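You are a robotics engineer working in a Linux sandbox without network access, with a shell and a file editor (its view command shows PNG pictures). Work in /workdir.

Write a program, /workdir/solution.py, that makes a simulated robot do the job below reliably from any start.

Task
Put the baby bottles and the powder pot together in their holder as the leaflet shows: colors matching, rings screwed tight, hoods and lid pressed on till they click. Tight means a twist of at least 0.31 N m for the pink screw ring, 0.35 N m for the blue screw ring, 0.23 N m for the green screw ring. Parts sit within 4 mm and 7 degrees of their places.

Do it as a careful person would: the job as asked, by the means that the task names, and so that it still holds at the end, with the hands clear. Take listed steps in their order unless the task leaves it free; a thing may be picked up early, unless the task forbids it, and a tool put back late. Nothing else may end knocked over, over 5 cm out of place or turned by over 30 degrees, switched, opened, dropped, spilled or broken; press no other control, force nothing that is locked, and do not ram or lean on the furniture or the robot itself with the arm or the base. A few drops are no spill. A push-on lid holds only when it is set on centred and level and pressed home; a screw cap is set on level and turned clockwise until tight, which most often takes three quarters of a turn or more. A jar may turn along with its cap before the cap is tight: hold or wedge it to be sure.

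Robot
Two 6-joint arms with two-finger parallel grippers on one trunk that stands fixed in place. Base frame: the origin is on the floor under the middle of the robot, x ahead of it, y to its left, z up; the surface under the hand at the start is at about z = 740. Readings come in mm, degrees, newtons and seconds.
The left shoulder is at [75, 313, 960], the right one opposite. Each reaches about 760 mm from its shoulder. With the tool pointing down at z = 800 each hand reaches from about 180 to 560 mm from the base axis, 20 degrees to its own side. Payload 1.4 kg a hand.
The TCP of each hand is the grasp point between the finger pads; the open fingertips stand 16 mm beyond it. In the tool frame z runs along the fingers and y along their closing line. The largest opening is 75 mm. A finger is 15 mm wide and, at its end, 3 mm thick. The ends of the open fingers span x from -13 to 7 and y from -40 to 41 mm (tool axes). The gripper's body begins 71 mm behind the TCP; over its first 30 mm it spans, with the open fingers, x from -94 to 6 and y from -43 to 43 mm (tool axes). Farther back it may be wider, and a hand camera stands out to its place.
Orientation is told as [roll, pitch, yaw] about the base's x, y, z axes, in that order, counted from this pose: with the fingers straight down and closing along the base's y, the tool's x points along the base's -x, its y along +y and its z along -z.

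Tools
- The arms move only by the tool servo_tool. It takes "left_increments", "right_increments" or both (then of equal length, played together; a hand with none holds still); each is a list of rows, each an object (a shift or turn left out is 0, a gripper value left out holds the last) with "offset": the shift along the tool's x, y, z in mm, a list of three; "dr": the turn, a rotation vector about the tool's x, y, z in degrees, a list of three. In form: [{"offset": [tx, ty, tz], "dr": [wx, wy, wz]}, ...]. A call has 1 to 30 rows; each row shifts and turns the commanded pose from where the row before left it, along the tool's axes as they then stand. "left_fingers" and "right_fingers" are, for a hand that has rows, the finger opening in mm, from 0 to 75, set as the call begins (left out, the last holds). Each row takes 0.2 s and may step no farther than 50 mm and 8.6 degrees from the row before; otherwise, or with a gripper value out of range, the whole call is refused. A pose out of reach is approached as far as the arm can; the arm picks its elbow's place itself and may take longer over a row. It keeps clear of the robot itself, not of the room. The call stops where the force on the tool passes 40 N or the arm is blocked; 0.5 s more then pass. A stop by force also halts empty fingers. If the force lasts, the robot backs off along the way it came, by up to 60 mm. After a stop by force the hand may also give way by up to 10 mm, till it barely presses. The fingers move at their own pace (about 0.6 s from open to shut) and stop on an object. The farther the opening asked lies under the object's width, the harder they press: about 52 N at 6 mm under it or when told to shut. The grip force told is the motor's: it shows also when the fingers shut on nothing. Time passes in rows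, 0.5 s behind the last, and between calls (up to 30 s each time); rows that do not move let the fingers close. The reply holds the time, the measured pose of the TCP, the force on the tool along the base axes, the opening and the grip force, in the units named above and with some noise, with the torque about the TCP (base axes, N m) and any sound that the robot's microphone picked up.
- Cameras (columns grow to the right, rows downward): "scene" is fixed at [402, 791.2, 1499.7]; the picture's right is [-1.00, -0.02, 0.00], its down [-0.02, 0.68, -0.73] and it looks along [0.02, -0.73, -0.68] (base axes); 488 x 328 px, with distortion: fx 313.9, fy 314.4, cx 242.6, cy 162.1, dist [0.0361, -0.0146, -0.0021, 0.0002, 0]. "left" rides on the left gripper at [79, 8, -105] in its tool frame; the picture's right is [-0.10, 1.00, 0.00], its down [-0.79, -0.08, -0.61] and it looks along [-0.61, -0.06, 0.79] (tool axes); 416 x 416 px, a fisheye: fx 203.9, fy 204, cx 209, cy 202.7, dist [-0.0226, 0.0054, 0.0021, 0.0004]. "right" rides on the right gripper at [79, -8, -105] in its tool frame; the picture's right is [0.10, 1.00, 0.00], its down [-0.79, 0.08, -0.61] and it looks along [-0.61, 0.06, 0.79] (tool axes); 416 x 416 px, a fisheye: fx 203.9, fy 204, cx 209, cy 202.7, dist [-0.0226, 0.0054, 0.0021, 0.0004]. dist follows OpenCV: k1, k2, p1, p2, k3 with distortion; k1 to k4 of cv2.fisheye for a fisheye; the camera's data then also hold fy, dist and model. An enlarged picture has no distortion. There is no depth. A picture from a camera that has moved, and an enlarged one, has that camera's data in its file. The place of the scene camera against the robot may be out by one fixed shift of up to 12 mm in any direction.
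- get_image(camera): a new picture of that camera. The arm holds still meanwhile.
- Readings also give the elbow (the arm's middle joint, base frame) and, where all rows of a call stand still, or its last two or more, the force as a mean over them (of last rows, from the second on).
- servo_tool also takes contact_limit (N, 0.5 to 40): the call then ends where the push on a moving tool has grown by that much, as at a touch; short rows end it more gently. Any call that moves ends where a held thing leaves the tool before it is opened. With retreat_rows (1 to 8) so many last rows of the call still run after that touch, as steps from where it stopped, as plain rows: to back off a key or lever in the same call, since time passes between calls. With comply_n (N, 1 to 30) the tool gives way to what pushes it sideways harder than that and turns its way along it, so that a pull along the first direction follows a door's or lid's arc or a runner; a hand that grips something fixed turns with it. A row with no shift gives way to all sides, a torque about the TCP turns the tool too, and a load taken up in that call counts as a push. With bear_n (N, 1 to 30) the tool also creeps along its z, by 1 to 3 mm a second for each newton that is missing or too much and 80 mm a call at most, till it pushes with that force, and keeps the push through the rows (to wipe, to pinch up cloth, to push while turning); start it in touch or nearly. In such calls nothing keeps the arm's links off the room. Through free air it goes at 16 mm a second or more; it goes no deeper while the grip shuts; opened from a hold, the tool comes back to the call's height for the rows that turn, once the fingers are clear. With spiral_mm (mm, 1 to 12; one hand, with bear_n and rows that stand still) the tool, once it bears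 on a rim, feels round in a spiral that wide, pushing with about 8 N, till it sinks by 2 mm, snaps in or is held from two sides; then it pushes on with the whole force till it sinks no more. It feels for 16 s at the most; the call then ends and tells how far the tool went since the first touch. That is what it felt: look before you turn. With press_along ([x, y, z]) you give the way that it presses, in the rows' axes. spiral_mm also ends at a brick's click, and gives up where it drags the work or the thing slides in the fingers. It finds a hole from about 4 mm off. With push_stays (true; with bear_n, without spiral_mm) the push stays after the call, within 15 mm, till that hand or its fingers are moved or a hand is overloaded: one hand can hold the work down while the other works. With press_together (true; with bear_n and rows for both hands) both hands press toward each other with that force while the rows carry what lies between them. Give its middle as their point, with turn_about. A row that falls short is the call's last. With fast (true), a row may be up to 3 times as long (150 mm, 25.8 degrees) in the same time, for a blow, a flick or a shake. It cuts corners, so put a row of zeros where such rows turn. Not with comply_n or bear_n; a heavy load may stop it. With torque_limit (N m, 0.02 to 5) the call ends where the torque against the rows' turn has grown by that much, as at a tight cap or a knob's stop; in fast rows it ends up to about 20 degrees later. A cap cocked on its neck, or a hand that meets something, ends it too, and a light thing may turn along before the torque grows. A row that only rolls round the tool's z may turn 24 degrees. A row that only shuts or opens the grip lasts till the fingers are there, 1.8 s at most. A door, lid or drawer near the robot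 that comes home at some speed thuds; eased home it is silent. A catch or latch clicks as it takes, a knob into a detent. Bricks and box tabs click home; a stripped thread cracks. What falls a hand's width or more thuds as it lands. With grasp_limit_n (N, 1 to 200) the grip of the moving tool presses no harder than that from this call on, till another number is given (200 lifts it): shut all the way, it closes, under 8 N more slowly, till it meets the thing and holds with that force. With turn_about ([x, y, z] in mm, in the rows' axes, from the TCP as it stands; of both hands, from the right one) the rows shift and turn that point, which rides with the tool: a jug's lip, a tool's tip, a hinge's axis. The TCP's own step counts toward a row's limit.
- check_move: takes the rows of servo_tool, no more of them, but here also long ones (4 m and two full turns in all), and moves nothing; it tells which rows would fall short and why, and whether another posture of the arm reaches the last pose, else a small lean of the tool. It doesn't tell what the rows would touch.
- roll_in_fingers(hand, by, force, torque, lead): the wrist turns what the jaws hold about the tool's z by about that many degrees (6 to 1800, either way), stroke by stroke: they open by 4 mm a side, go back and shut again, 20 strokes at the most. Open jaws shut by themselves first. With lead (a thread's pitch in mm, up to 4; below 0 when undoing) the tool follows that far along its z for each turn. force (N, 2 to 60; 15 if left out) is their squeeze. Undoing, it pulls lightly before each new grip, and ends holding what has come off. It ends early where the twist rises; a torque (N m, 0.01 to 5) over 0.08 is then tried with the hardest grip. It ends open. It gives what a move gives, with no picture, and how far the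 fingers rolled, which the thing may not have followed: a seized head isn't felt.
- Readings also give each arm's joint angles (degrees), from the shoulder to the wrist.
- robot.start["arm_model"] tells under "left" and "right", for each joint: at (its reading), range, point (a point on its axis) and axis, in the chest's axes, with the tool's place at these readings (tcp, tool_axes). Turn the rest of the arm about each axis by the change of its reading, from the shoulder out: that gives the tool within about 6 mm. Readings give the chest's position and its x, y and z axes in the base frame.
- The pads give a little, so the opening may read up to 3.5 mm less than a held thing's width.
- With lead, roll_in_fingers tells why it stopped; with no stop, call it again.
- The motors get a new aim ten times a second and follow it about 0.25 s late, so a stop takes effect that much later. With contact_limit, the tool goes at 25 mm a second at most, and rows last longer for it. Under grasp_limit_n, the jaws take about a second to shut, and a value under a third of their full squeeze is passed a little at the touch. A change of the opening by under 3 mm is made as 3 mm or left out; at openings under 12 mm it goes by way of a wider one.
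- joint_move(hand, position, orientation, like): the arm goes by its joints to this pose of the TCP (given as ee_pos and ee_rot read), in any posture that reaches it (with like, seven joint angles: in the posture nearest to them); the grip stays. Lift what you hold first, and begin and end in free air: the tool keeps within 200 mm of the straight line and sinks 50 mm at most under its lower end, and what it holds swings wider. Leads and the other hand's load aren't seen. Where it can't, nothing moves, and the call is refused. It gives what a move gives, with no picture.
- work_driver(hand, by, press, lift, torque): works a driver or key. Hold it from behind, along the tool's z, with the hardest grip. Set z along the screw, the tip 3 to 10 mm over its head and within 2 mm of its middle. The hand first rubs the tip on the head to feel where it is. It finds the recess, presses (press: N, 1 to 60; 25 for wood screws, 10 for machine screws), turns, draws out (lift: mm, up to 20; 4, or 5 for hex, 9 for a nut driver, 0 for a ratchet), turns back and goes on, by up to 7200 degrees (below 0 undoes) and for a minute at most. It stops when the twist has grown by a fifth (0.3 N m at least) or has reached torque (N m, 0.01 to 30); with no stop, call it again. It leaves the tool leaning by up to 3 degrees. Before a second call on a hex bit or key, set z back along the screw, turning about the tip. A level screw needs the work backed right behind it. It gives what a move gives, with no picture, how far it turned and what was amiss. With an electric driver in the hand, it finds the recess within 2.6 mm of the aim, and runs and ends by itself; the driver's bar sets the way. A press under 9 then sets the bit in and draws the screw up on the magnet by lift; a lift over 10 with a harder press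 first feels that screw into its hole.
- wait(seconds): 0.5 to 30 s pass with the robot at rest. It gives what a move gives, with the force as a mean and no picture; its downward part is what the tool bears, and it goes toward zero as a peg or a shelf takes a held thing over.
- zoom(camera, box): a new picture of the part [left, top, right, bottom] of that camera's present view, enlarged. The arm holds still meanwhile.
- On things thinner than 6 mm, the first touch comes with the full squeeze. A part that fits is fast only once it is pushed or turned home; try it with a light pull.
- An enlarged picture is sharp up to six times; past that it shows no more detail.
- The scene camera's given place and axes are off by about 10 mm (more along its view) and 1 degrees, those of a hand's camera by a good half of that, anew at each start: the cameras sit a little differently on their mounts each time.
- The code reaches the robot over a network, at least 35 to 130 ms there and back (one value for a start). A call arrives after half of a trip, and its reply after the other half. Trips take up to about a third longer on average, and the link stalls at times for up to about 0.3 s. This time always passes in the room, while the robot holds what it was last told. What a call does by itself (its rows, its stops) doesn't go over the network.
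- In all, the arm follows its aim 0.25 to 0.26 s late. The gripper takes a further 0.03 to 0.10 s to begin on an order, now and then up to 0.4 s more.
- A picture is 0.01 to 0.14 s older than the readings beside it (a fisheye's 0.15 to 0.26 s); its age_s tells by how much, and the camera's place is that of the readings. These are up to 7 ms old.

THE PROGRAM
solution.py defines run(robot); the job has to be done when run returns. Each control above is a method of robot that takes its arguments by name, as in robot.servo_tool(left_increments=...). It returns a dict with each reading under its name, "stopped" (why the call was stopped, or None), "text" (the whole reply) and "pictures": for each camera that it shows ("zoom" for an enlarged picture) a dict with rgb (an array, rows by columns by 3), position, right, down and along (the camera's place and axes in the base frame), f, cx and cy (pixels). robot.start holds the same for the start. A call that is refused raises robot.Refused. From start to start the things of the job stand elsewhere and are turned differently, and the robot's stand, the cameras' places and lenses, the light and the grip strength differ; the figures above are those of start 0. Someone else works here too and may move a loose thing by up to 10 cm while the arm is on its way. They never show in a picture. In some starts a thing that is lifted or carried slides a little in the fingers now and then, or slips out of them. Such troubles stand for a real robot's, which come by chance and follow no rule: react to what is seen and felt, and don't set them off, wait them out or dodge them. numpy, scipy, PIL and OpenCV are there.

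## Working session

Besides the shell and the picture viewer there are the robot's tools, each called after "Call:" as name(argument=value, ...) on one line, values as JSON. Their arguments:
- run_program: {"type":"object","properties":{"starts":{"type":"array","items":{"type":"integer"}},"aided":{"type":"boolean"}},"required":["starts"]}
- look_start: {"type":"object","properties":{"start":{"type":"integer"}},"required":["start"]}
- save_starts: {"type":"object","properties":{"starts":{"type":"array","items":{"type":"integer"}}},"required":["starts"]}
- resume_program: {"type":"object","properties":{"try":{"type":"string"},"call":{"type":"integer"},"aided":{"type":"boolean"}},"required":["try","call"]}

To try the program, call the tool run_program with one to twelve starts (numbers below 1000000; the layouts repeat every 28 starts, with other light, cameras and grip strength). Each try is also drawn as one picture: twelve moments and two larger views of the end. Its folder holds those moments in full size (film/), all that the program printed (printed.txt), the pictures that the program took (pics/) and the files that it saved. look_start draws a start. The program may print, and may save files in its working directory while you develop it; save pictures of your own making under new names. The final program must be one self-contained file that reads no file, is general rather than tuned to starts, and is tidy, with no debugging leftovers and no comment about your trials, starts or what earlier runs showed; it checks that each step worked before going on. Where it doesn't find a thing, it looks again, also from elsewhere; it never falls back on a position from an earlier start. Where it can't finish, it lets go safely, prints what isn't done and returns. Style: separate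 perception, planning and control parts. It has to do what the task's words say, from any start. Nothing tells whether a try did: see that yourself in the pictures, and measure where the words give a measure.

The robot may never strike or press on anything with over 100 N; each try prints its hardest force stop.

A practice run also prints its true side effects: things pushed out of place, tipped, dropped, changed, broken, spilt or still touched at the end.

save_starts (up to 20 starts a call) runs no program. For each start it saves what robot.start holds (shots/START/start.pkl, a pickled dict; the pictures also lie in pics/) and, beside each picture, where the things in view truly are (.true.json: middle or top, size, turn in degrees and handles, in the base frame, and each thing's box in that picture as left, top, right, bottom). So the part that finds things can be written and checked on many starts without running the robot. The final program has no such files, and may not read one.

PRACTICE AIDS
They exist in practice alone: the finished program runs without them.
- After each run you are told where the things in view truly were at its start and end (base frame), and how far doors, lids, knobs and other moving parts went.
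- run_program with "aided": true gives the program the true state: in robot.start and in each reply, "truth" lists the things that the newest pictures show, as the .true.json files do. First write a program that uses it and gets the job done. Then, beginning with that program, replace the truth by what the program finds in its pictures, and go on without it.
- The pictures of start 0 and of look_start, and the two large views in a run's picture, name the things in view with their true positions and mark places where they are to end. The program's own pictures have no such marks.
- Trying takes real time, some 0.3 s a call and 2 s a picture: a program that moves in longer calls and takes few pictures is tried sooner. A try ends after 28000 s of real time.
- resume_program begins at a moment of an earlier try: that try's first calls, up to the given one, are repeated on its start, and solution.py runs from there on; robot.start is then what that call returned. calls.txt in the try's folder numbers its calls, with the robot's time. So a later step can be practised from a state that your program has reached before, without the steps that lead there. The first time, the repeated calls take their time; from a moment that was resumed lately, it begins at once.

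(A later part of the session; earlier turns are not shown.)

```bash
cd /workdir && cat src/h_plan.py
```

```text
# =============================================================================
# Planning
# =============================================================================

SPINS = np.arange(0.0, 360.0, 10.0)
BLOCKER_COST = 8.0
HOP_COST = 3.0
TWIST = 80.0
STAND_OFF = 140.0
OTHER = {"left": "right", "right": "left"}


@dataclass
class Handling:
    """How a kind of part is gripped and set in its place."""
    height: float   # of the grip on the part's axis
    depth: float    # of the grip beyond the TCP
    floor: float    # the height on the part that the fingertips stay over
    width: float
    opening: float
    force: float
    early: float    # how far over its last height it is let go
    gate: float     # how far over that it has to be centred
    lift: float     # how far over that it is clear of its stack
    leeway: float   # how far over that it may seem to be when it is in its place
    ease: float     # the lean of the tool that begins to make setting it in place harder
    leans: tuple = ((-60, 70),)

    def __post_init__(self):
        self.lean = np.concatenate([np.arange(low, high + 1, 2.5) for low, high in self.leans])
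        lean = self.lean[:, None] + 0 * SPINS
        tip = (FINGERTIP - self.depth) * np.cos(np.radians(lean)) + 8.0 * np.abs(np.sin(np.radians(lean)))
        height = np.maximum(self.height, self.floor + tip)
        self.grasps = pose(height[..., None] * Z, tool_rotation(SPINS, lean)) @ pose(-self.depth * Z)


HANDLING = {
    "bottle": Handling(72.0, 8.0, 0.0, 51.3, 68, 40, 0.0, 30, 55, 12.0, 28),
    "pot": Handling(40.0, 8.0, 30.0, 51.5, 68, 40, 0.0, 30, 55, 12.0, 28),
    "vent": Handling(87.5, 8.0, 0.0, 33.5, 48, 22, 8.0, 9, 100, 5.0, 40, ((-110, 135),)),
    "teat": Handling(9.0, 10.5, 6.0, 26.6, 44, 8, 0.0, 14, 40, 5.0, 20),
    "ring": Handling(7.0, 10.5, 2.5, 51.3, 66, 45, 6.4, 16, 62, 6.5, 18),
    "feeder": Handling(107.5, 8.0, 96.0, 51.3, 66, 59, 0.0, 30, 55, 12.0, 22),
    "hood": Handling(24.0, 6.0, 10.0, 50.3, 66, 40, 0.0, 13, 56, 6.5, 18),
    "lid": Handling(7.0, 10.5, 2.5, 51.3, 66, 59, 0.0, 13, 40, 6.0, 18),
    "well": Handling(12.0, 8.0, 5.0, 63.7, 74, 59, 0.0, 0, 45, 0.0, 45),
}
# Grips that only serve to bring a part out of a tight or a far place: a vent's tube, a ring's collar, a teat's tip.
SPARE_GRIPS = {
    "vent": Handling(48.0, 11.5, 0.0, 7.4, 24, 22, 0.0, 0, 0, 0.0, 45, ((-135, -65), (82.5, 135))),
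    "ring": Handling(18.0, 12.5, 13.8, 43.0, 58, 25, 0.0, 0, 0, 0.0, 45),
    "teat": Handling(29.0, 11.0, 0.0, 10.0, 32, 8, 0.0, 0, 0, 0.0, 45),
}
# The second hand's grip on a feeder's body while the ring is tightened.
STEADYING = Handling(42.0, 4.0, 0.0, 51.3, 75, 45, 0.0, 0, 0, 0.0, 0, ((-90, -90),))


class Mishap(Exception):
    """A step did not go as planned."""


@dataclass
class Carry:
    """One hand takes a part and sets it down. grasp is the tool in the part's frame, end the tool's last pose."""
    hand: str
    part: Part
    handling: Handling
    grasp: np.ndarray
    goal: Part
    end: np.ndarray
    cost: float


@dataclass
class Hold:
    """A part in a hand. inside is its pose in tool axes now, taken the same at first, origin its former pose."""
    hand: str
    part: Part
    handling: Handling
    inside: np.ndarray
    taken: np.ndarray
    origin: np.ndarray

    @property
    def skin(self):
        """The load's surface in tool axes; a well stands for the whole holder."""
        along_holder = WELL_OFFSETS - WELL_OFFSETS[WELL_ORDER.index(self.part.colour)] if self.part.kind == "well" else [0]
        return np.vstack([apply(self.inside, self.part.shape.skin + offset * X) for offset in along_holder])


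def approach_height(part):
    """How far over its grasp the open fingers are clear of a part."""
    handling = HANDLING[part.kind]
    if part.axis[2] < 0.9:
        return max(45.0, part.shape.radius + 36)
    return max(handling.lift, 45.0, part.shape.height - handling.height + 22)


def strain(points):
    """A quick guess, for each hand, of how awkward it is to work at points on the table."""
    radius = np.array([length(flat(points - arm_base(hand))) for hand in SIDE])
    return (np.maximum(radius - 440, 0) / 90) ** 2 + (np.maximum(290 - radius, 0) / 60) ** 2


def cheapest(costs):
    return min(own.min() for own in costs.values())


def longest_run(flags):
    """First index and length of the longest run of true flags round a circle."""
    twice = np.r_[flags, flags]
    return max(((i, int(np.argmin(np.r_[twice[i:i + len(flags)], False]))) for i in range(len(flags))),
               key=lambda run: run[1])


def hands_apart(hand, tools, other_tool):
    """The gap between the two open hands, for each pose of one of them."""
    (own, own_radii), (other, other_radii) = (gripper_balls(h, WIDEST) for h in (hand, OTHER[hand]))
    distances = length(apply(tools, own)[:, :, None] - apply(other_tool, other))
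    return (distances - other_radii - own_radii[:, None]).min((1, 2))


def paced(hand, route, speed):
    """Joint angles along a route, one set for each row of at most speed mm."""
    knots = np.linspace(0, len(route) - 1, 24 * (len(route) - 1) + 1)
    fine = np.stack([np.interp(knots, np.arange(len(route)), column) for column in route.T], 1)
    poses = forward(hand, fine)
    steps = inverse(poses[:-1]) @ poses[1:]
    cost = np.maximum(length(steps[:, :3, 3]), 6.0 * length(turn_vector(steps[:, :3, :3])))
    done = np.r_[0, np.cumsum(cost + 1e-6)]
    count = int(np.ceil(done[-1] / speed))
    count += min(count - 1, 2)
    pace = np.minimum(np.minimum(np.arange(1, count + 1), np.arange(count, 0, -1)), 3.0)
    marks = np.cumsum(pace) / pace.sum() * done[-1]
    return np.stack([np.interp(marks, done, column) for column in fine.T], 1)


class Planner:
    """Chooses grasps, resting places and ways for the arms.

    site holds the wells as they are to stand, stacks the kinds of part that go into each.
    """

    def __init__(self, models, room, parts):
        self.models, self.room, self.parts = models, room, parts
        self.site, self.stacks = self.wells, dict(STACKS)
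        self.front = min(part.centre[0] for part in parts)

    @property
    def wells(self):
        return [part for part in self.parts if part.kind == "well"]

    def others(self, *parts):
        return [other for other in self.parts if other not in parts]

    def moving_with(self, part):
        return self.wells if part.kind == "well" else [part]

    def stack(self, well):
        return [well] + sorted((p for p in self.parts if p.well is well), key=lambda p: STEPS.index(p.kind))

    def later(self, part, well):
        """What will stand round a part when its turn comes."""
        step = STEPS.index(part.kind)
        stacks = [Part(kind, own.colour, pose()).seated(own) for own in self.site for kind in self.stacks[own.colour]
                  if STEPS.index(kind) < step + (own is not well)]
        return self.site + stacks + [p for p in self.others(part) if p.loose and STEPS.index(p.kind) >= step]

    def gaps(self, hand, q, opening, obstacles, load=np.zeros((0, 3))):
        """How far the arm and its load stay from the table, the robot's body, the room and each obstacle."""
        middles, radii = gripper_balls(hand, opening)
        tools, joints = self.models[hand].tool(q), arm_chain(hand, q)[1]
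        forearm = joints[:, 3:4] + np.array([[0.0], [0.25], [0.5]]) * (joints[:, 2:3] - joints[:, 3:4])
        points = np.concatenate([forearm, apply(tools, np.vstack([middles, load]))], 1)
        radii = np.r_[np.full(3, 38.0), radii, np.zeros(len(load))]
        gaps = np.full((3 + len(obstacles), len(q)), 99.0)
        gaps[0] = (points[..., 2] - TABLE - radii).min(1)
        gaps[1] = (body_distance(points) - radii)[:, 3:].min(1)
        gaps[2] = (self.room.distance(points) - radii).min(1)
        for row, part in zip(gaps[3:], obstacles):
            near = (length(points[:, ::3] - part.centre) < 150).any(1)
            row[near] = (part.shape.distance(apply(inverse(part.pose), points[near])) - radii).min(1)
        return gaps

    def rate(self, hand, tools, lift, opening, obstacles, ease, grace=0.0):
        """The cost of working at each tool pose, coming down from lift mm above it; inf where that can't be.

        grace narrows the margins, so that a plan need not be given up for a small correction.
        """
        q, high = (self.models[hand].joints(shifted(tools, height * Z)) for height in (0.0, lift))
        room = np.minimum(joint_room(q), joint_room(high)) + grace / 2
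        fit = (room > 2.5) & (np.minimum(q[..., 2], high[..., 2]) > 21 - grace) & (np.abs(tools[..., 2, 1]) < 0.65)
        costs = np.full(fit.shape, np.inf)
        if fit.any():
            q, gaps = q[fit], self.gaps(hand, q[fit], opening, obstacles) + grace
            price = np.r_[np.inf, np.inf, [BLOCKER_COST if part.loose else np.inf for part in obstacles]]
            costs[fit] = ((angle_between(tools[fit][:, :3, 2], -Z) / ease) ** 2 + 6 * tools[fit][:, 2, 1] ** 2
                          + 1.5 * ramp(room[fit], 14, 2) ** 2 + 2 * ramp(q[:, 2], 55, 21) ** 2
                          + 0.3 * (q[:, 5] / 90) ** 2 + 2 * (ramp(gaps[1:], 16, 2) ** 2).sum(0)
                          + np.where(gaps[1:] < 2, price[:, None], 0).sum(0) + np.where(gaps[0] < 1.5, np.inf, 0))
        return costs

    def picks(self, part, obstacles, grips=HANDLING):
        """For each hand, the costs of taking the part or of setting it down there, by lean and spin."""
        handling = grips[part.kind]
        tools = part.frame @ handling.grasps
        if part.kind == "well":
            tools[:, SPINS % 180 != 90] = np.nan
        return {hand: self.rate(hand, tools, approach_height(part), handling.opening, obstacles, 45) for hand in SIDE}

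    def seats(self, goal, obstacles):
        handling = HANDLING[goal.kind]
        tools = shifted(goal.frame @ handling.grasps, handling.early * Z)
        return {hand: self.rate(hand, tools, handling.lift, handling.opening, obstacles, handling.ease)
                for hand in SIDE}

    def still_fits(self, carry):
        """Whether a carry's grasp can be taken as things now stand."""
        part, opening = carry.part, carry.handling.opening
        obstacles = [p.at(p.pose, fixed=True) for p in self.others(*self.moving_with(part))]
        return np.isfinite(self.rate(carry.hand, (part.frame @ carry.grasp)[None], 30.0, opening, obstacles, 45, 3.0)[0])

    def stance(self, hold, goal, now):
        """The tool pose that sets a held part down at its goal, not far from the pose now; None if there is none."""
        handling, spins = hold.handling, np.arange(0.0, 1 if goal.kind == "well" else 360, 5.0)
        tools = goal.frame @ pose(rotation=about(2, spins)) @ inverse(hold.inside)
        tips = apply(tools[0], gripper_balls(hold.hand, handling.width)[0])[:, 2].min()
        tools = shifted(tools, Z * (handling.early if goal.well else np.clip(TABLE + 2 - tips, 0, 8)))
        obstacles = [p.at(p.pose, fixed=True) for p in self.others(*self.moving_with(hold.part))]
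        lift, ease = (handling.lift, handling.ease) if goal.well else (30.0, 45)
        costs = self.rate(hold.hand, tools, lift, handling.opening, obstacles, ease, 3.0)
        costs += angle_between(tools[:, :3, 0], now[:3, 0]) / 120
        return tools[costs.argmin()] if np.isfinite(costs.min()) else None

    def refuge(self, hold, now):
        """A tool pose that puts a held part back where it was, or else on a free place of the table."""
        part = hold.part.at(hold.origin)
        places = [[part]] if part.skin[:, 2].min() < TABLE + 12 else []
        if part.loose:
            places += itertools.islice(self.resting_places(hold.part), 60)
        stances = (self.stance(replace(hold, inside=inside), rest, now)
                   for inside in (hold.inside, hold.taken) for ways in places for rest in ways)
        return next((tool for tool in stances if tool is not None), None)

    def touch(self, part):
        """The hand and the tool pose with which shut fingertips best rest on a part's top."""
        top = part.foot + part.shape.height * Z
        tools = pose(top, tool_rotation(SPINS, np.arange(0.0, 41.0, 5.0)[:, None])) @ pose(-FINGERTIP * Z)
        obstacles = [other for other in self.others(part) if other.well is not part.well]
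        costs = {hand: self.rate(hand, tools, 30.0, 0.0, obstacles, 15) for hand in SIDE}
        hand = min(costs, key=lambda own: costs[own].min())
        if np.isinf(costs[hand].min()):
            raise Mishap("there is no room to press it")
        return hand, tools.reshape(-1, 4, 4)[costs[hand].argmin()]

    def viewpoint(self, hold, hover, top, tried):
        """A new tool pose near hover from which the camera looks down on a stack's top, past what the hand holds."""
        model, gripper = self.models[hold.hand], gripper_blocks(hold.handling.width)
        offsets = [radius * direction(SPINS[::3]) + height * Z for radius, height in ((52, 5), (52, 40), (30, 40))]
        tools = shifted(hover, np.vstack(offsets + [5 * Z]))
        q, rim = model.joints(tools), top.centre + (top.shape.radius + 4) * direction(SPINS[::2])
        gaps = self.gaps(hold.hand, np.nan_to_num(q), hold.handling.width, self.others(hold.part), hold.skin).min(0)
        costs = 3 * ramp(joint_room(q), 8, 0) + 99 * (joint_room(q) < 0) + 20 * ramp(gaps, 16, 0) ** 2
        costs += sum(2.0 * (length((tools - tool)[:, :3, 3]) < 40) for tool in tried)
        for index, tool in enumerate(tools):
            camera = tool @ model.mount
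            sight = top.centre - camera[:3, 3]
            bodies = [(block, tool) for block in gripper] + [(hold.part.shape, tool @ hold.inside)]
            costs[index] += (6 * occluded(camera[:3, 3], rim, bodies).mean() + (tool - hover)[2, 3] / 60
                             + ((angle_between(sight, -Z) - 14) / 22) ** 2 + (angle_between(sight, camera[:3, 2]) / 45) ** 4)
        return tools[costs.argmin()]

    @staticmethod
    def join(part, picks, goal, places, grips=HANDLING):
        """The best carry. Both ends share the lean; only for the holder they share the spin, too."""
        handling, options = grips[part.kind], []
        for hand in SIDE:
            rest = places[hand] if part.kind == "well" else places[hand].min(1, keepdims=True)
            total = picks[hand] + rest
            lean, spin = np.unravel_index(total.argmin(), total.shape)
            last = spin if part.kind == "well" else places[hand][lean].argmin()
            end = shifted(goal.frame @ handling.grasps[lean, last], handling.early * Z * bool(goal.well))
            options.append(Carry(hand, part, handling, handling.grasps[lean, spin], goal, end, total[lean, spin]))
        return min(options, key=lambda carry: carry.cost)

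    def resting_places(self, part, well=None, reserved=np.zeros((0, 3))):
        """Free places on the table for a part on its way to a well, the most promising first."""
        spots = np.array(box(np.arange(self.front, 620, 22.0), np.arange(-500, 501, 22.0), [TABLE]))
        taken = np.vstack([other.skin for other in self.others(part) + self.site] + [reserved])
        margin = np.minimum(length(flat(spots[:, None] - taken)).min(1), self.room.space(spots) + 6) - part.shape.reach
        promise = ((strain(part.centre)[:, None] + 0.4 * strain(spots)).min(0) + length(spots - part.centre) / 600
                   + (strain((well or part).foot)[:, None] + strain(spots)).min(0) + 2 * ramp(margin, 70, 15) ** 2)
        promise[(margin < 18) | (length(flat(spots - part.centre)) < 45) & (part.kind != "vent")] = np.inf
        while np.isfinite(promise.min()):
            spot = spots[promise.argmin()]
            promise[length(spots - spot) < 40] = np.inf
            if part.kind != "vent":
                yield [part.at(pose(spot))]
                continue
            ways = [part.at(resting_pose(spot - 87 * direction(a), a, *USUAL_RESTS["vent"][0])) for a in SPINS[::2]]
            yield [way for way in ways if self.room.space(way.skin).min() > 10
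                   and length(flat(way.skin[:, None] - taken)).min() > 14]

    def hop(self, part, reserved=np.zeros((0, 3))):
        """The carry to a resting place from which the part gets to its well best, at the cost of both."""
        well, others = self.well_for(part), self.others(part)
        grips, picks = HANDLING, self.picks(part, others)
        if part.kind in SPARE_GRIPS and cheapest(self.picks(part, others, SPARE_GRIPS)) + 3 < cheapest(picks):
            grips, picks = SPARE_GRIPS, self.picks(part, others, SPARE_GRIPS)
        later, goal = self.later(part, well), part.seated(well)
        seats, options = self.seats(goal, later), []
        for ways in itertools.islice(self.resting_places(part, well, reserved), 50 * np.isfinite(cheapest(picks))):
            for rest in ways:
                carry = self.join(part, picks, rest, self.picks(rest, others, grips), grips)
                if np.isfinite(carry.cost):
                    carry.cost += min(self.join(rest, self.picks(rest, later), goal, seats).cost, 15.0)
                    options.append(carry)
            if len(options) >= (40 if part.kind == "vent" else 10):
                break
        return min(options, key=lambda carry: carry.cost, default=None)

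    def well_for(self, part):
        """The well that a loose part is meant for: the one it is over, or else by its rank from right to left."""
        alike = sorted((p for p in self.parts if p.loose and p.name == part.name), key=lambda p: p.centre[1])
        filled = [p.well.colour for p in self.parts if p.kind == part.kind and p.well]
        colours = [c for c in WELL_ORDER if (part.kind, part.colour) in kit({c: self.stacks[c]}) and c not in filled]
        wells = sorted((well for well in self.site if well.colour in colours), key=lambda well: well.foot[1])
        under = [w for w in wells if length(flat(w.foot - part.centre)) < 22 and part.centre[2] > TABLE + 70]
        return (under + [wells[alike.index(part)]])[0]

    def unblocked(self, carry, depth=0):
        """The carry itself or, where a loose part is in its way, the carry that takes that one aside."""
        if carry is None or not np.isfinite(carry.cost) or depth > 3:
            raise Mishap("there is no way to take it")
        obstacles = [part for part in self.others(carry.part) if part.loose]
        tools = np.array([carry.part.frame @ carry.grasp, carry.end])
        opening = carry.handling.opening
        gaps = self.gaps(carry.hand, self.models[carry.hand].joints(tools), opening, obstacles)[3:].min(1)
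        if gaps.min(initial=99) >= 2:
            return carry
        blocker = obstacles[gaps.argmin()]
        reserved = apply(tools, gripper_balls(carry.hand, opening)[0]).reshape(-1, 3)
        return self.unblocked(self.hop(blocker, reserved), depth + 1)

    def next_carry(self, part, hops):
        """The next carry on a loose part's way into the holder; hops tells how many it has had."""
        well, others = self.well_for(part), self.others(part)
        picks, goal = self.picks(part, others), part.seated(well)
        carry = self.join(part, picks, goal, self.seats(goal, others))
        if carry.cost > HOP_COST * (1 + hops) + cheapest(picks) or np.isinf(carry.cost):
            hop = self.hop(part)
            if hop and hop.cost + HOP_COST * (1 + hops) < carry.cost:
                carry = hop
        return self.unblocked(carry)

    def rescue(self):
        """A carry that brings out a part which could not be taken once the holder is filled, if there is one."""
        for part in (p for p in self.parts if p.loose):
            well = self.well_for(part)
            later = cheapest(self.picks(part, self.later(part, well)))
            if later > 5 and later > 2 + cheapest(self.picks(part, self.others(part))):
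                return self.unblocked(self.hop(part))
        return None

    def site_costs(self, feet):
        """For holders whose wells stand at the given feet, a guess of what the job would cost."""
        radius = np.array([length(flat(feet - arm_base(hand))) for hand in SIDE])
        screwing = ((np.maximum(radius - 440, 0) / 45) ** 2 + (np.maximum(290 - radius, 0) / 30) ** 2).min(0)
        costs = screwing[:, :3].sum(1) + 3 * (ramp(self.room.distance(feet + 60 * Z), 130, 50) ** 2).sum(1)
        for part in (p for p in self.parts if p.loose):
            there = strain(feet[:, WELL_ORDER.index(self.well_for(part).colour)])
            direct = (np.maximum(strain(part.centre)[:, None], there) + 2 * there).min(0)
            costs += np.minimum(direct, HOP_COST + strain(part.centre).min() + 2 * there.min(0))
            gap = length(flat(feet[:, :, None] - part.skin[::3])).min((1, 2)) - 50
            costs += HOP_COST * np.where(gap < 6, 1.0, 0.2 * ramp(gap, 50, 6))
        return costs

    def holder_carry(self):
        """Chooses where the holder is to stand and tells the next carry toward that; none if it stands well."""
        wells = self.site = self.wells
        poses = np.array(box(np.arange(self.front, 540, 15.0), np.arange(-300, 301, 20.0), np.arange(-180, 180, 10.0)))
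        feet = flat(poses)[:, None] + WELL_OFFSETS[:, None] * direction(poses[:, 2:]) + wells[0].foot[2] * Z
        swing = np.abs(wrap(poses[:, 2] - heading(wells[0].pose[:3, 0])))
        keep = (self.room.space(feet).min(1) > 48) & (swing < 115) & (feet[..., 0].min(1) >= self.front)
        costs = self.site_costs(feet[keep]) + 2 * HOP_COST + swing[keep] / 60
        staying = self.site_costs(np.array([[well.foot for well in wells]]))[0]
        picks = {index: self.picks(wells[index], self.others(*wells)) for index in (1, 2)}
        for place in poses[keep][np.argsort(costs)[:min(200, np.sum(costs < staying))]]:
            site = holder_wells(flat(place), place[2])
            in_way = [part for part in self.others(*wells)
                      if min(length(flat(part.skin - well.foot)).min() for well in site) < 56]
            rest = [part for part in self.others(*wells, *in_way)]
            carry = min((self.join(wells[i], picks[i], site[i], self.picks(site[i], rest)) for i in picks),
                        key=lambda option: option.cost)
            if np.isfinite(carry.cost):
                self.site = site
                if not in_way:
                    return self.unblocked(carry)
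                return self.unblocked(self.hop(in_way[0]))
        return None

    @staticmethod
    def detours(start, goal):
        """Ways between two sets of joint angles, from the straight one to those that rise or draw the arm in."""
        up = np.array([0, -1, 0, 1, 0, 0])
        rises = sorted(itertools.product((0, 6, 13, 22), repeat=2), key=sum)
        for first, second in rises:
            yield [start + first * up, goal + second * up]
        for drawn_in in ([10, 90, 70], [-8, 85, 80]):
            for first, second in rises:
                middle = [np.r_[q[0], drawn_in, 90, q[5]] for q in (start, goal)]
                yield [start + first * up, *middle, goal + second * up]

    def route(self, hand, start, goal, opening, obstacles, load, upright=None):
        """Joint angles on the clearest way through the air. upright is an axis of the tool that has to stay so."""
        model, best = self.models[hand], (-np.inf, None)
        for knots in self.detours(start, goal):
            knots = np.clip(knots, JOINT_MIN + 1, JOINT_MAX - 1)
            path = np.vstack([start, paced(hand, np.vstack([start, knots, goal]), 20.0)])
            tools = model.tool(path)
            if upright is not None:
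                level = model.joints(turned(tools, align(tools[:, :3, :3] @ upright, Z), tools[:, :3, 3]))[1:-1]
                path[1:-1] = np.where(joint_room(level)[:, None] > 0, level, path[1:-1])
            gaps = self.gaps(hand, path, opening, obstacles, load)
            gone = np.r_[0, np.cumsum(length(np.diff(tools[:, :3, 3], axis=0)))]
            wanted = np.minimum(gaps[:, :1] + 0.1 * gone, gaps[:, -1:] + 0.1 * (gone[-1] - gone)).clip(max=25)
            score = (gaps - wanted).min() + 3
            if score > best[0] + 1:
                best = (score, path[1:])
            if score >= 0:
                break
        return best[1]

    def stroke(self, ring, hands=SIDE):
        """The hand and the tool poses of the best clockwise stroke round a ring."""
        handling, options = HANDLING["ring"], []
        tools = ring.frame @ handling.grasps[np.isin(handling.lean, np.arange(0, 46, 5))]
        obstacles = [part for part in self.others(ring) if part.well is not ring.well]
        for hand in hands:
            for row, costs in zip(tools, self.rate(hand, tools, 50.0, handling.opening, obstacles, 20)):
                first, count = longest_run(costs < min(costs.min() + 3, BLOCKER_COST))
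                run = (first + np.arange(count))[::-1][:19] % len(SPINS)
                if count > 4:
                    options.append((600 / (10 * len(run) - 10) + costs[run].mean(), hand, row[run]))
        if not options:
            raise Mishap("there is no room to turn it")
        return min(options, key=lambda option: option[0])[1:]

    def lifting(self, feeder):
        """The carry that takes a feeder out of its well and back into it."""
        others = self.others(feeder)
        return self.unblocked(self.join(feeder, self.picks(feeder, others), feeder, self.seats(feeder, others)))

    def margins(self, hand, tools, obstacles, load=np.zeros((0, 3))):
        """For each pose of the open hand, the lesser of the degrees left to its joints and of the mm left round it."""
        q = self.models[hand].joints(tools)
        room = np.minimum(joint_room(q), np.nan_to_num(q[:, 2]) - 21)
        if room.max() > 0:
            room[room > 0] = np.minimum(room[room > 0], self.gaps(hand, q[room > 0], WIDEST, obstacles, load).min(0) - 15)
        return room

    def meeting(self, hold):
        """Where in the air a held feeder is best twisted: the pose of the tool that holds it and that of the other.

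        The feeder leans toward the side of the hand on its ring, so that both hands come from above.
        """
        helper, obstacles, count = OTHER[hold.hand], self.others(hold.part), len(SPINS)
        grips, holds = pose(rotation=about(2, SPINS)) @ inverse(hold.inside), STEADYING.grasps[0]
        swept = (np.arange(count)[:, None] - np.arange(int(TWIST / 10) + 1)) % count
        apart = hands_apart(hold.hand, grips, holds[0])[swept].min(-1)
        apart = apart[(np.arange(count) - np.arange(count)[:, None]) % count]
        options = []
        for x, y, z, azimuth in itertools.product((340, 390), (-40, 40), (930, 985, 1040), (105, 125)):
            frame = pose([x, y, z], about(2, SIDE[hold.hand] * azimuth) @ about(1, 45)) @ pose(-hold.part.shape.centre)
            twisting = self.margins(hold.hand, frame @ grips, obstacles, hold.skin)[swept].min(-1)
            steadying = np.min([self.margins(helper, frame @ holds @ pose(-back * Z), obstacles) + back / 20
                                for back in (0, STAND_OFF / 2, STAND_OFF)], 0)
            scores = np.minimum(np.minimum(steadying[:, None], twisting), apart - 12)
            spin, own = np.unravel_index(scores.argmax(), scores.shape)
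            if scores.max() > 2:
                options.append((min(scores.max(), 14) - z / 40, frame @ grips[own], frame @ holds[spin]))
        if not options:
            raise Mishap("there is no room for both hands")
        return max(options, key=lambda option: option[0])[1:]
```

```bash
cd /workdir && cat src/i_control.py src/g_closeup.py
```

```text
# =============================================================================
# Control
# =============================================================================

FELL_SHORT = "it fell short"


def read_pose(reply, hand):
    rotation = Rotation.from_euler("xyz", reply[hand + "_ee_rot"], degrees=True).as_matrix()
    return pose(reply[hand + "_ee_pos"], rotation @ DOWN)


def read_joints(reply, hand):
    """The joint angles, sharpened by the finer reading of the TCP."""
    q = np.delete(np.array(reply[hand + "_joint angles"], float), 2)
    told, reckoned = read_pose(reply, hand), forward(hand, q)
    miss = np.r_[told[:3, 3] - reckoned[:3, 3], turn_vector(told[:3, :3] @ reckoned[:3, :3].T)]
    weight = 1 / np.array([0.1, 0.1, 0.1, 0.07, 0.07, 0.07])
    slope = weight[:, None] * jacobian(hand, q)
    return q + np.linalg.solve(slope.T @ slope + np.eye(6) / 0.06 ** 2, slope.T @ (weight * miss))


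def steps_between(poses):
    """The steps from pose to pose, cut up where they are too long for a row."""
    steps = []
    for step in inverse(poses[:-1]) @ poses[1:]:
        count = int(max(length(step[:3, 3]) / 49.0, length(turn_vector(step[:3, :3])) / 8.5)) + 1
        marks = blend(pose(), step, np.linspace(0, 1, count + 1))
        steps += list(inverse(marks[:-1]) @ marks[1:])
    return steps


class Arm:
    """One arm with its readings. Friction makes each joint trail its command, which is made up for here."""

    def __init__(self, body, hand):
        self.body, self.hand = body, hand
        picture = body.reply["pictures"][hand]
        self.lens = Lens(picture)
        self.model = ArmModel(hand, inverse(read_pose(body.reply, hand)) @ camera_pose(picture))
        self.q, self.command = read_joints(body.reply, hand), None
        self.slack, self.droop = np.zeros(6), np.zeros(6)
        self.trail = np.array([0.25, 0.7, 0.4, 0.55, 0.45, 0.5])

    @property
    def tool(self):
        return self.model.tool(self.q, self.slack)

    @property
    def opening(self):
        return self.reading("gripper_width")

    @property
    def aim(self):
        """The joint angles that the motors are now told to hold."""
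        q = inverse_kinematics(self.hand, self.command)
        return np.where(np.isnan(q), self.q, q)

    def reading(self, name):
        return self.body.reply[f"{self.hand}_{name}"]

    def note(self, way):
        q = read_joints(self.body.reply, self.hand)
        self.slack = np.where(way != 0, way, np.clip(self.slack + (q - self.q) / 0.3, -1, 1))
        self.q = q

    def learn(self, way):
        surprise = np.clip(self.aim - self.q - self.droop - self.trail * way, -0.8, 0.8) * (way != 0)
        self.droop += 0.15 * surprise
        self.trail = np.clip(self.trail + 0.15 * surprise * way, 0.1, 1.3)

    def relax(self):
        """After a stop or a push the commanded pose is not known; this sets it to the measured one."""
        if self.command is None:
            self.command = read_pose(self.body.reply, self.hand)
            with suppress(Mishap):   # it is refused close to the other hand
                self.body.call("joint_move", hand=self.hand, position=self.reading("ee_pos"),
                               orientation=self.reading("ee_rot"), like=self.reading("joint angles"))

    def steps(self, route, speed):
        """The steps of the commanded pose that lead the joints along a route, and the way that each last moves."""
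        self.relax()
        path = paced(self.hand, np.vstack([self.q, route]), speed)
        ways, way, turning = [], np.zeros(6), self.q.copy()
        for q in path:
            moved = (np.abs(q - turning) > 0.12) | ((q - turning) * way > 0)
            way = np.where(moved, np.sign(q - turning), way)
            turning = np.where(moved, q, turning)
            ways.append(way)
        aims = np.clip(path + self.droop + self.trail * np.array(ways), JOINT_MIN, JOINT_MAX)
        return steps_between(np.concatenate([self.command[None], forward(self.hand, aims)])), way

    def move(self, route, speed=40.0, **options):
        """Follows a route; a soft part that gives way in the grip stops the arm as if lost, so it goes on then."""
        for _ in range(3):
            stopped = self.body.move({self.hand: route}, speed, **options)
            if "left the tool" not in (stopped or ""):
                break
            route = route[min(length(np.array(route) - self.q).argmin() + 1, len(route) - 1):]
        return stopped

    def line(self, *tools, speed=22.0, **options):
        """Moves the tool straight from pose to pose; tells why it stopped, if it did."""
        ends = [self.tool, *tools]
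        path = self.model.joints(np.concatenate([blend(a, b, np.linspace(0.2, 1, 5)) for a, b in zip(ends, tools)]))
        reached = joint_room(path) > -2
        if not reached[-1]:
            raise Mishap("it is out of reach")
        return self.move(path[reached], speed, **options)

    def centre(self, point, target, within):
        """Brings a point in tool axes over a target with the wrist's joints, which have the least friction."""
        for _ in range(4):
            miss = (target - apply(self.tool, point))[:2]
            if length(miss) < within:
                break
            self.relax()
            slope = jacobian(self.hand, self.q, apply(forward(self.hand, self.q), point))[:2, 3:5]
            change = np.clip(np.linalg.solve(slope.T @ slope + 0.2 * np.eye(2), slope.T @ miss), -1.5, 1.5)
            way = np.r_[0, 0, 0, np.sign(change) * (np.abs(change) > 0.1), 0]
            goal = self.q + np.r_[0, 0, 0, change, 0] + self.droop + self.trail * way
            run_up = goal - way * (2 * self.trail + 0.9)
            commands = forward(self.hand, np.array([self.aim, run_up, run_up, (run_up + goal) / 2, goal]))
            self.body.play({self.hand: steps_between(commands)}, {self.hand: way})

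    def hold(self, rows, **options):
        return self.body.play({self.hand: rows * [pose()]}, **options)

    def open(self, width):
        self.relax()
        self.hold(2, **{self.hand + "_fingers": float(width)})

    def shut(self, force):
        self.hold(6, grasp_limit_n=force, **{self.hand + "_fingers": 0})

    def bear(self, force, steps, **options):
        """Makes steps while the tool pushes straight down with a force; tells why it stopped, if it did."""
        return self.body.play({self.hand: steps}, bear_n=force, press_along=(-self.tool[2, :3]).tolist(), **options)

    def picture(self):
        return Picture(self.body.call("get_image", camera=self.hand)["pictures"][self.hand], self)

    def enlarged(self, region):
        return self.body.call("zoom", camera=self.hand, box=region)["pictures"]["zoom"]

    def close_up(self, parts, margin):
        return Picture(self.enlarged(framing(self.lens, self.tool @ self.model.mount, parts, margin)), self)


class Body:
    """The robot's controls, with the state of both arms kept up to date. sounds is all that it has heard."""

    def __init__(self, robot):
        self.robot, self.reply, self.sounds = robot, robot.start, []
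        self.arms = {hand: Arm(self, hand) for hand in SIDE}

    def call(self, control, ways=None, **arguments):
        try:
            reply = getattr(self.robot, control)(**arguments)
        except self.robot.Refused as refusal:
            raise Mishap(f"a call was refused ({refusal})") from refusal
        if reply.get("heard"):
            self.sounds.append(str(reply["heard"]))
        if "left_ee_pos" in reply:
            self.reply = reply
            for hand, arm in self.arms.items():
                arm.note((ways or {}).get(hand, np.zeros(6)))
        return reply

    def play(self, steps, ways=None, **options):
        """Plays a list of steps for each moving hand; tells why it stopped, if it did."""
        count = max(len(own) for own in steps.values())
        for first in range(0, count, 30):
            chunks = {hand: [*own, *count * [pose()]][first:min(first + 30, count)] for hand, own in steps.items()}
            rows = {hand + "_increments": [{"offset": step[:3, 3].tolist(), "dr": turn_vector(step[:3, :3]).tolist()}
                                           for step in chunk] for hand, chunk in chunks.items()}
            stopped = self.call("servo_tool", ways, **rows, **options)["stopped"]
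            for hand, chunk in chunks.items():
                arm = self.arms[hand]
                known = arm.command is not None and not stopped and "bear_n" not in options
                arm.command = np.linalg.multi_dot([arm.command, *chunk]) if known else None
            if stopped:
                return stopped
        return None

    def move(self, routes, speed=40.0, **options):
        """Moves each hand through its list of joint angles, easing in and out; tells why it stopped, if it did."""
        steps, ways = {}, {}
        for hand, route in routes.items():
            steps[hand], ways[hand] = self.arms[hand].steps(route, speed)
        stopped = self.play(steps, ways, **options)
        for hand in () if stopped else routes:
            arm = self.arms[hand]
            miss = inverse(forward(hand, routes[hand][-1])) @ forward(hand, arm.q)
            if np.abs(arm.q - routes[hand][-1]).max() > 3.0:
                arm.command = None
            else:
                arm.learn(ways[hand])
            if length(miss[:3, 3]) > 20 or length(turn_vector(miss[:3, :3])) > 6:
                arm.command, stopped = None, FELL_SHORT
        return stopped


# =============================================================================
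# Perception: close looks and things that have moved
# =============================================================================

def framing(lens, camera, parts, margin):
    """The square of a camera's view that holds the parts, with a margin in mm."""
    points = apply(inverse(camera), np.vstack([part.skin for part in parts]))
    pixels = lens.project(points)
    low, high = pixels.min(0), pixels.max(0)
    half = np.clip(max(high - low) / 2 + margin * lens.focal[0] / length(points.mean(0)), 35, 130)
    middle = np.clip((low + high) / 2, half, lens.size - half)
    return np.round(np.r_[middle - half, middle + half]).astype(int).tolist()


def grounded(part):
    """The part's pose, put on the table if it is seen in it or barely over it."""
    gap = part.skin[:, 2].min() - TABLE
    return shifted(part.pose, -gap * Z) if gap < 4 else part.pose


def shift_all(parts, motion):
    for part in parts:
        part.pose = pose(apply(motion, part.foot), turn(turn_vector(motion[:3, :3] @ part.pose[:3, :3])))


def level_part(motion, point):
    """What a motion does within the table's plane, at a point."""
    return shifted(turned(pose(), about(2, heading(motion[:3, 0])), point), flat(apply(motion, point) - point))


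def fit_tilted(picture, part, others, search, spread, tilt, axes=np.eye(3), pivot=None):
    """The part as it is fitted with the given freedom, and the score of that."""
    for _ in range(3 if part.kind == "vent" else 1):   # seen end on, a vent shows its tilt only faintly
        fit = fit_parts(picture, [part], search, spread, tilt, others, axes, pivot)
        part = part.at(fit.motion @ part.pose)
    return part, float(np.sqrt(fit.quality * overlap(picture, part, others)))


def fit_held(picture, part, others):
    """The part as it truly sits between the fingers, where it may have slid, swung and been squashed."""
    axes, pivot = picture.tool[:3, :3], apply(picture.tool, 8.0 * Z)
    across = axes[:, 1] @ part.pose[:3, :3]
    give = np.clip(1 - picture.opening / part.shape.soft, 0, 0.3) if part.shape.soft else 0.0
    squash = pose(rotation=np.eye(3) - give * np.outer(across, across))

    def fitted(angle, search, spread, swing):
        guess = part.at(turned(part.pose, turn(angle * axes[:, 1]), pivot) @ squash)
        found, score = fit_tilted(picture, guess, others, search, spread, swing, axes, pivot)
        return part.at(found.pose @ np.linalg.inv(squash)), score

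    vent = part.kind == "vent"
    best = fitted(0, 6.0, (3, 1, 2), 12.0 if vent else (0.7, 3, 0.7))
    for angle in (0, -12, 12, -26, 26):
        if best[1] < 0.6:
            found, score = fitted(angle, 16.0, (10, 1, 10), 12.0 if vent else (2, 6, 2))
            best = max(best, (found, score - 0.15), key=lambda option: option[1])
    return best


def fit_seated(picture, part, others):
    """The part as it sits on its stack, maybe askew, and the score of that."""
    best = fit_tilted(picture, part, others, 9.0, (6, 6, 4), (3, 3, 0))
    for angle in range(0, 360, 60):
        if best[1] < 0.55:
            guess = part.at(shifted(turned(part.pose, turn(22 * direction(angle)), part.foot), 6 * Z))
            found, score = fit_tilted(picture, guess, others, 14.0, (10, 10, 5), (9, 9, 0))
            best = max(best, (found, score - 0.08), key=lambda option: option[1])
    return best


def rim_search(picture, wells):
    """The motion that best lays the wells' rims on their colours, within a hand's width of where they were."""
    cell, middle, azimuth = 4.0, np.mean([well.foot for well in wells], 0), heading(wells[0].pose[:3, 0])
    line = cell * np.arange(-70, 71)
    pixels = picture.pixels(middle + np.reshape(box(line, line, [wells[0].shape.height]), (len(line), -1, 3)))
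    rim = (np.abs(np.hypot(*np.indices((19, 19)) - 9) * cell - 30) < 2.6).astype(np.float32)
    moves = np.array(box(line[42:-42], line[42:-42], np.arange(-60.0, 61.0, 3.0)))
    scores = 0.0
    for well, offset in zip(wells, WELL_OFFSETS):
        match = cv2.filter2D(sample(picture.paint(well), pixels) * picture.lens.covers(pixels), -1, rim)
        at = np.round((moves + offset * direction(azimuth + moves[:, 2]))[:, :2] / cell).astype(int) + 70
        scores = scores + match[at[:, 0], at[:, 1]]
    move = moves[scores.argmax()]
    return shifted(turned(pose(), about(2, move[2]), middle), flat(move))


def follow_holder(picture, fixed, others):
    """Moves the wells and what is in them to where the picture shows them; tells if they may be lost."""
    wells = [part for part in fixed if part.kind == "well"]
    middle = np.mean([well.foot for well in wells], 0)

    def fitted(motion):
        moved = [part.at(motion @ part.pose) for part in fixed]
        fit = fit_parts(picture, [p for p in moved if p.kind == "well"], 9.0, (15, 15, 2), (0, 0, 4),
                        others + [p for p in moved if p.kind != "well"])
        return fit.quality, level_part(fit.motion @ motion, middle)

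    shown = sum(outline(picture, well, others + [p for p in fixed if p is not well]).share
                for well in wells if length(well.foot - picture.eye) < 430 and picture.sees(well.centre, -20))
    if shown < 1.2:
        return False
    quality, motion = fitted(pose())
    if quality < 0.45:
        second = fitted(rim_search(picture, wells))
        quality, motion = second if second[0] > quality + 0.12 else (quality, motion)
    if quality > 0.4:
        shift_all(fixed, motion)
    return quality < 0.25


def follow_part(picture, part, others):
    """Moves a loose part to where the picture shows it; tells if it is gone from its place to nowhere in view."""
    if (length(part.centre - picture.eye) > 430 or not picture.sees(part.centre, 15)
            or outline(picture, part, others).share < 0.7):
        return False
    best = judge(picture, part, 8.0, others, 2.0)
    if best.score < 0.45:
        near = [s for s in detect(picture, [(part.kind, part.colour)], others, True)
                if length(s.part.centre - part.centre) < 150 and s.score > max(0.55, best.score + 0.2)]
        best = max([best] + near, key=lambda sighting: sighting.score)
    if best.score > 0.55 and length(flat(best.part.centre - part.centre)) > 5:
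        part.pose = grounded(best.part)
    return best.score < 0.15


def review(picture, parts, carried):
    """Brings the parts' places up to date with a wide picture, and tells which ones it misses."""
    fixed = [part for part in parts if not part.loose and part not in carried]
    gone = fixed if fixed and follow_holder(picture, fixed, [p for p in parts if p not in fixed]) else []
    return gone + [part for part in parts if part.loose and part not in carried
                   and follow_part(picture, part, [p for p in parts if p is not part])]
```

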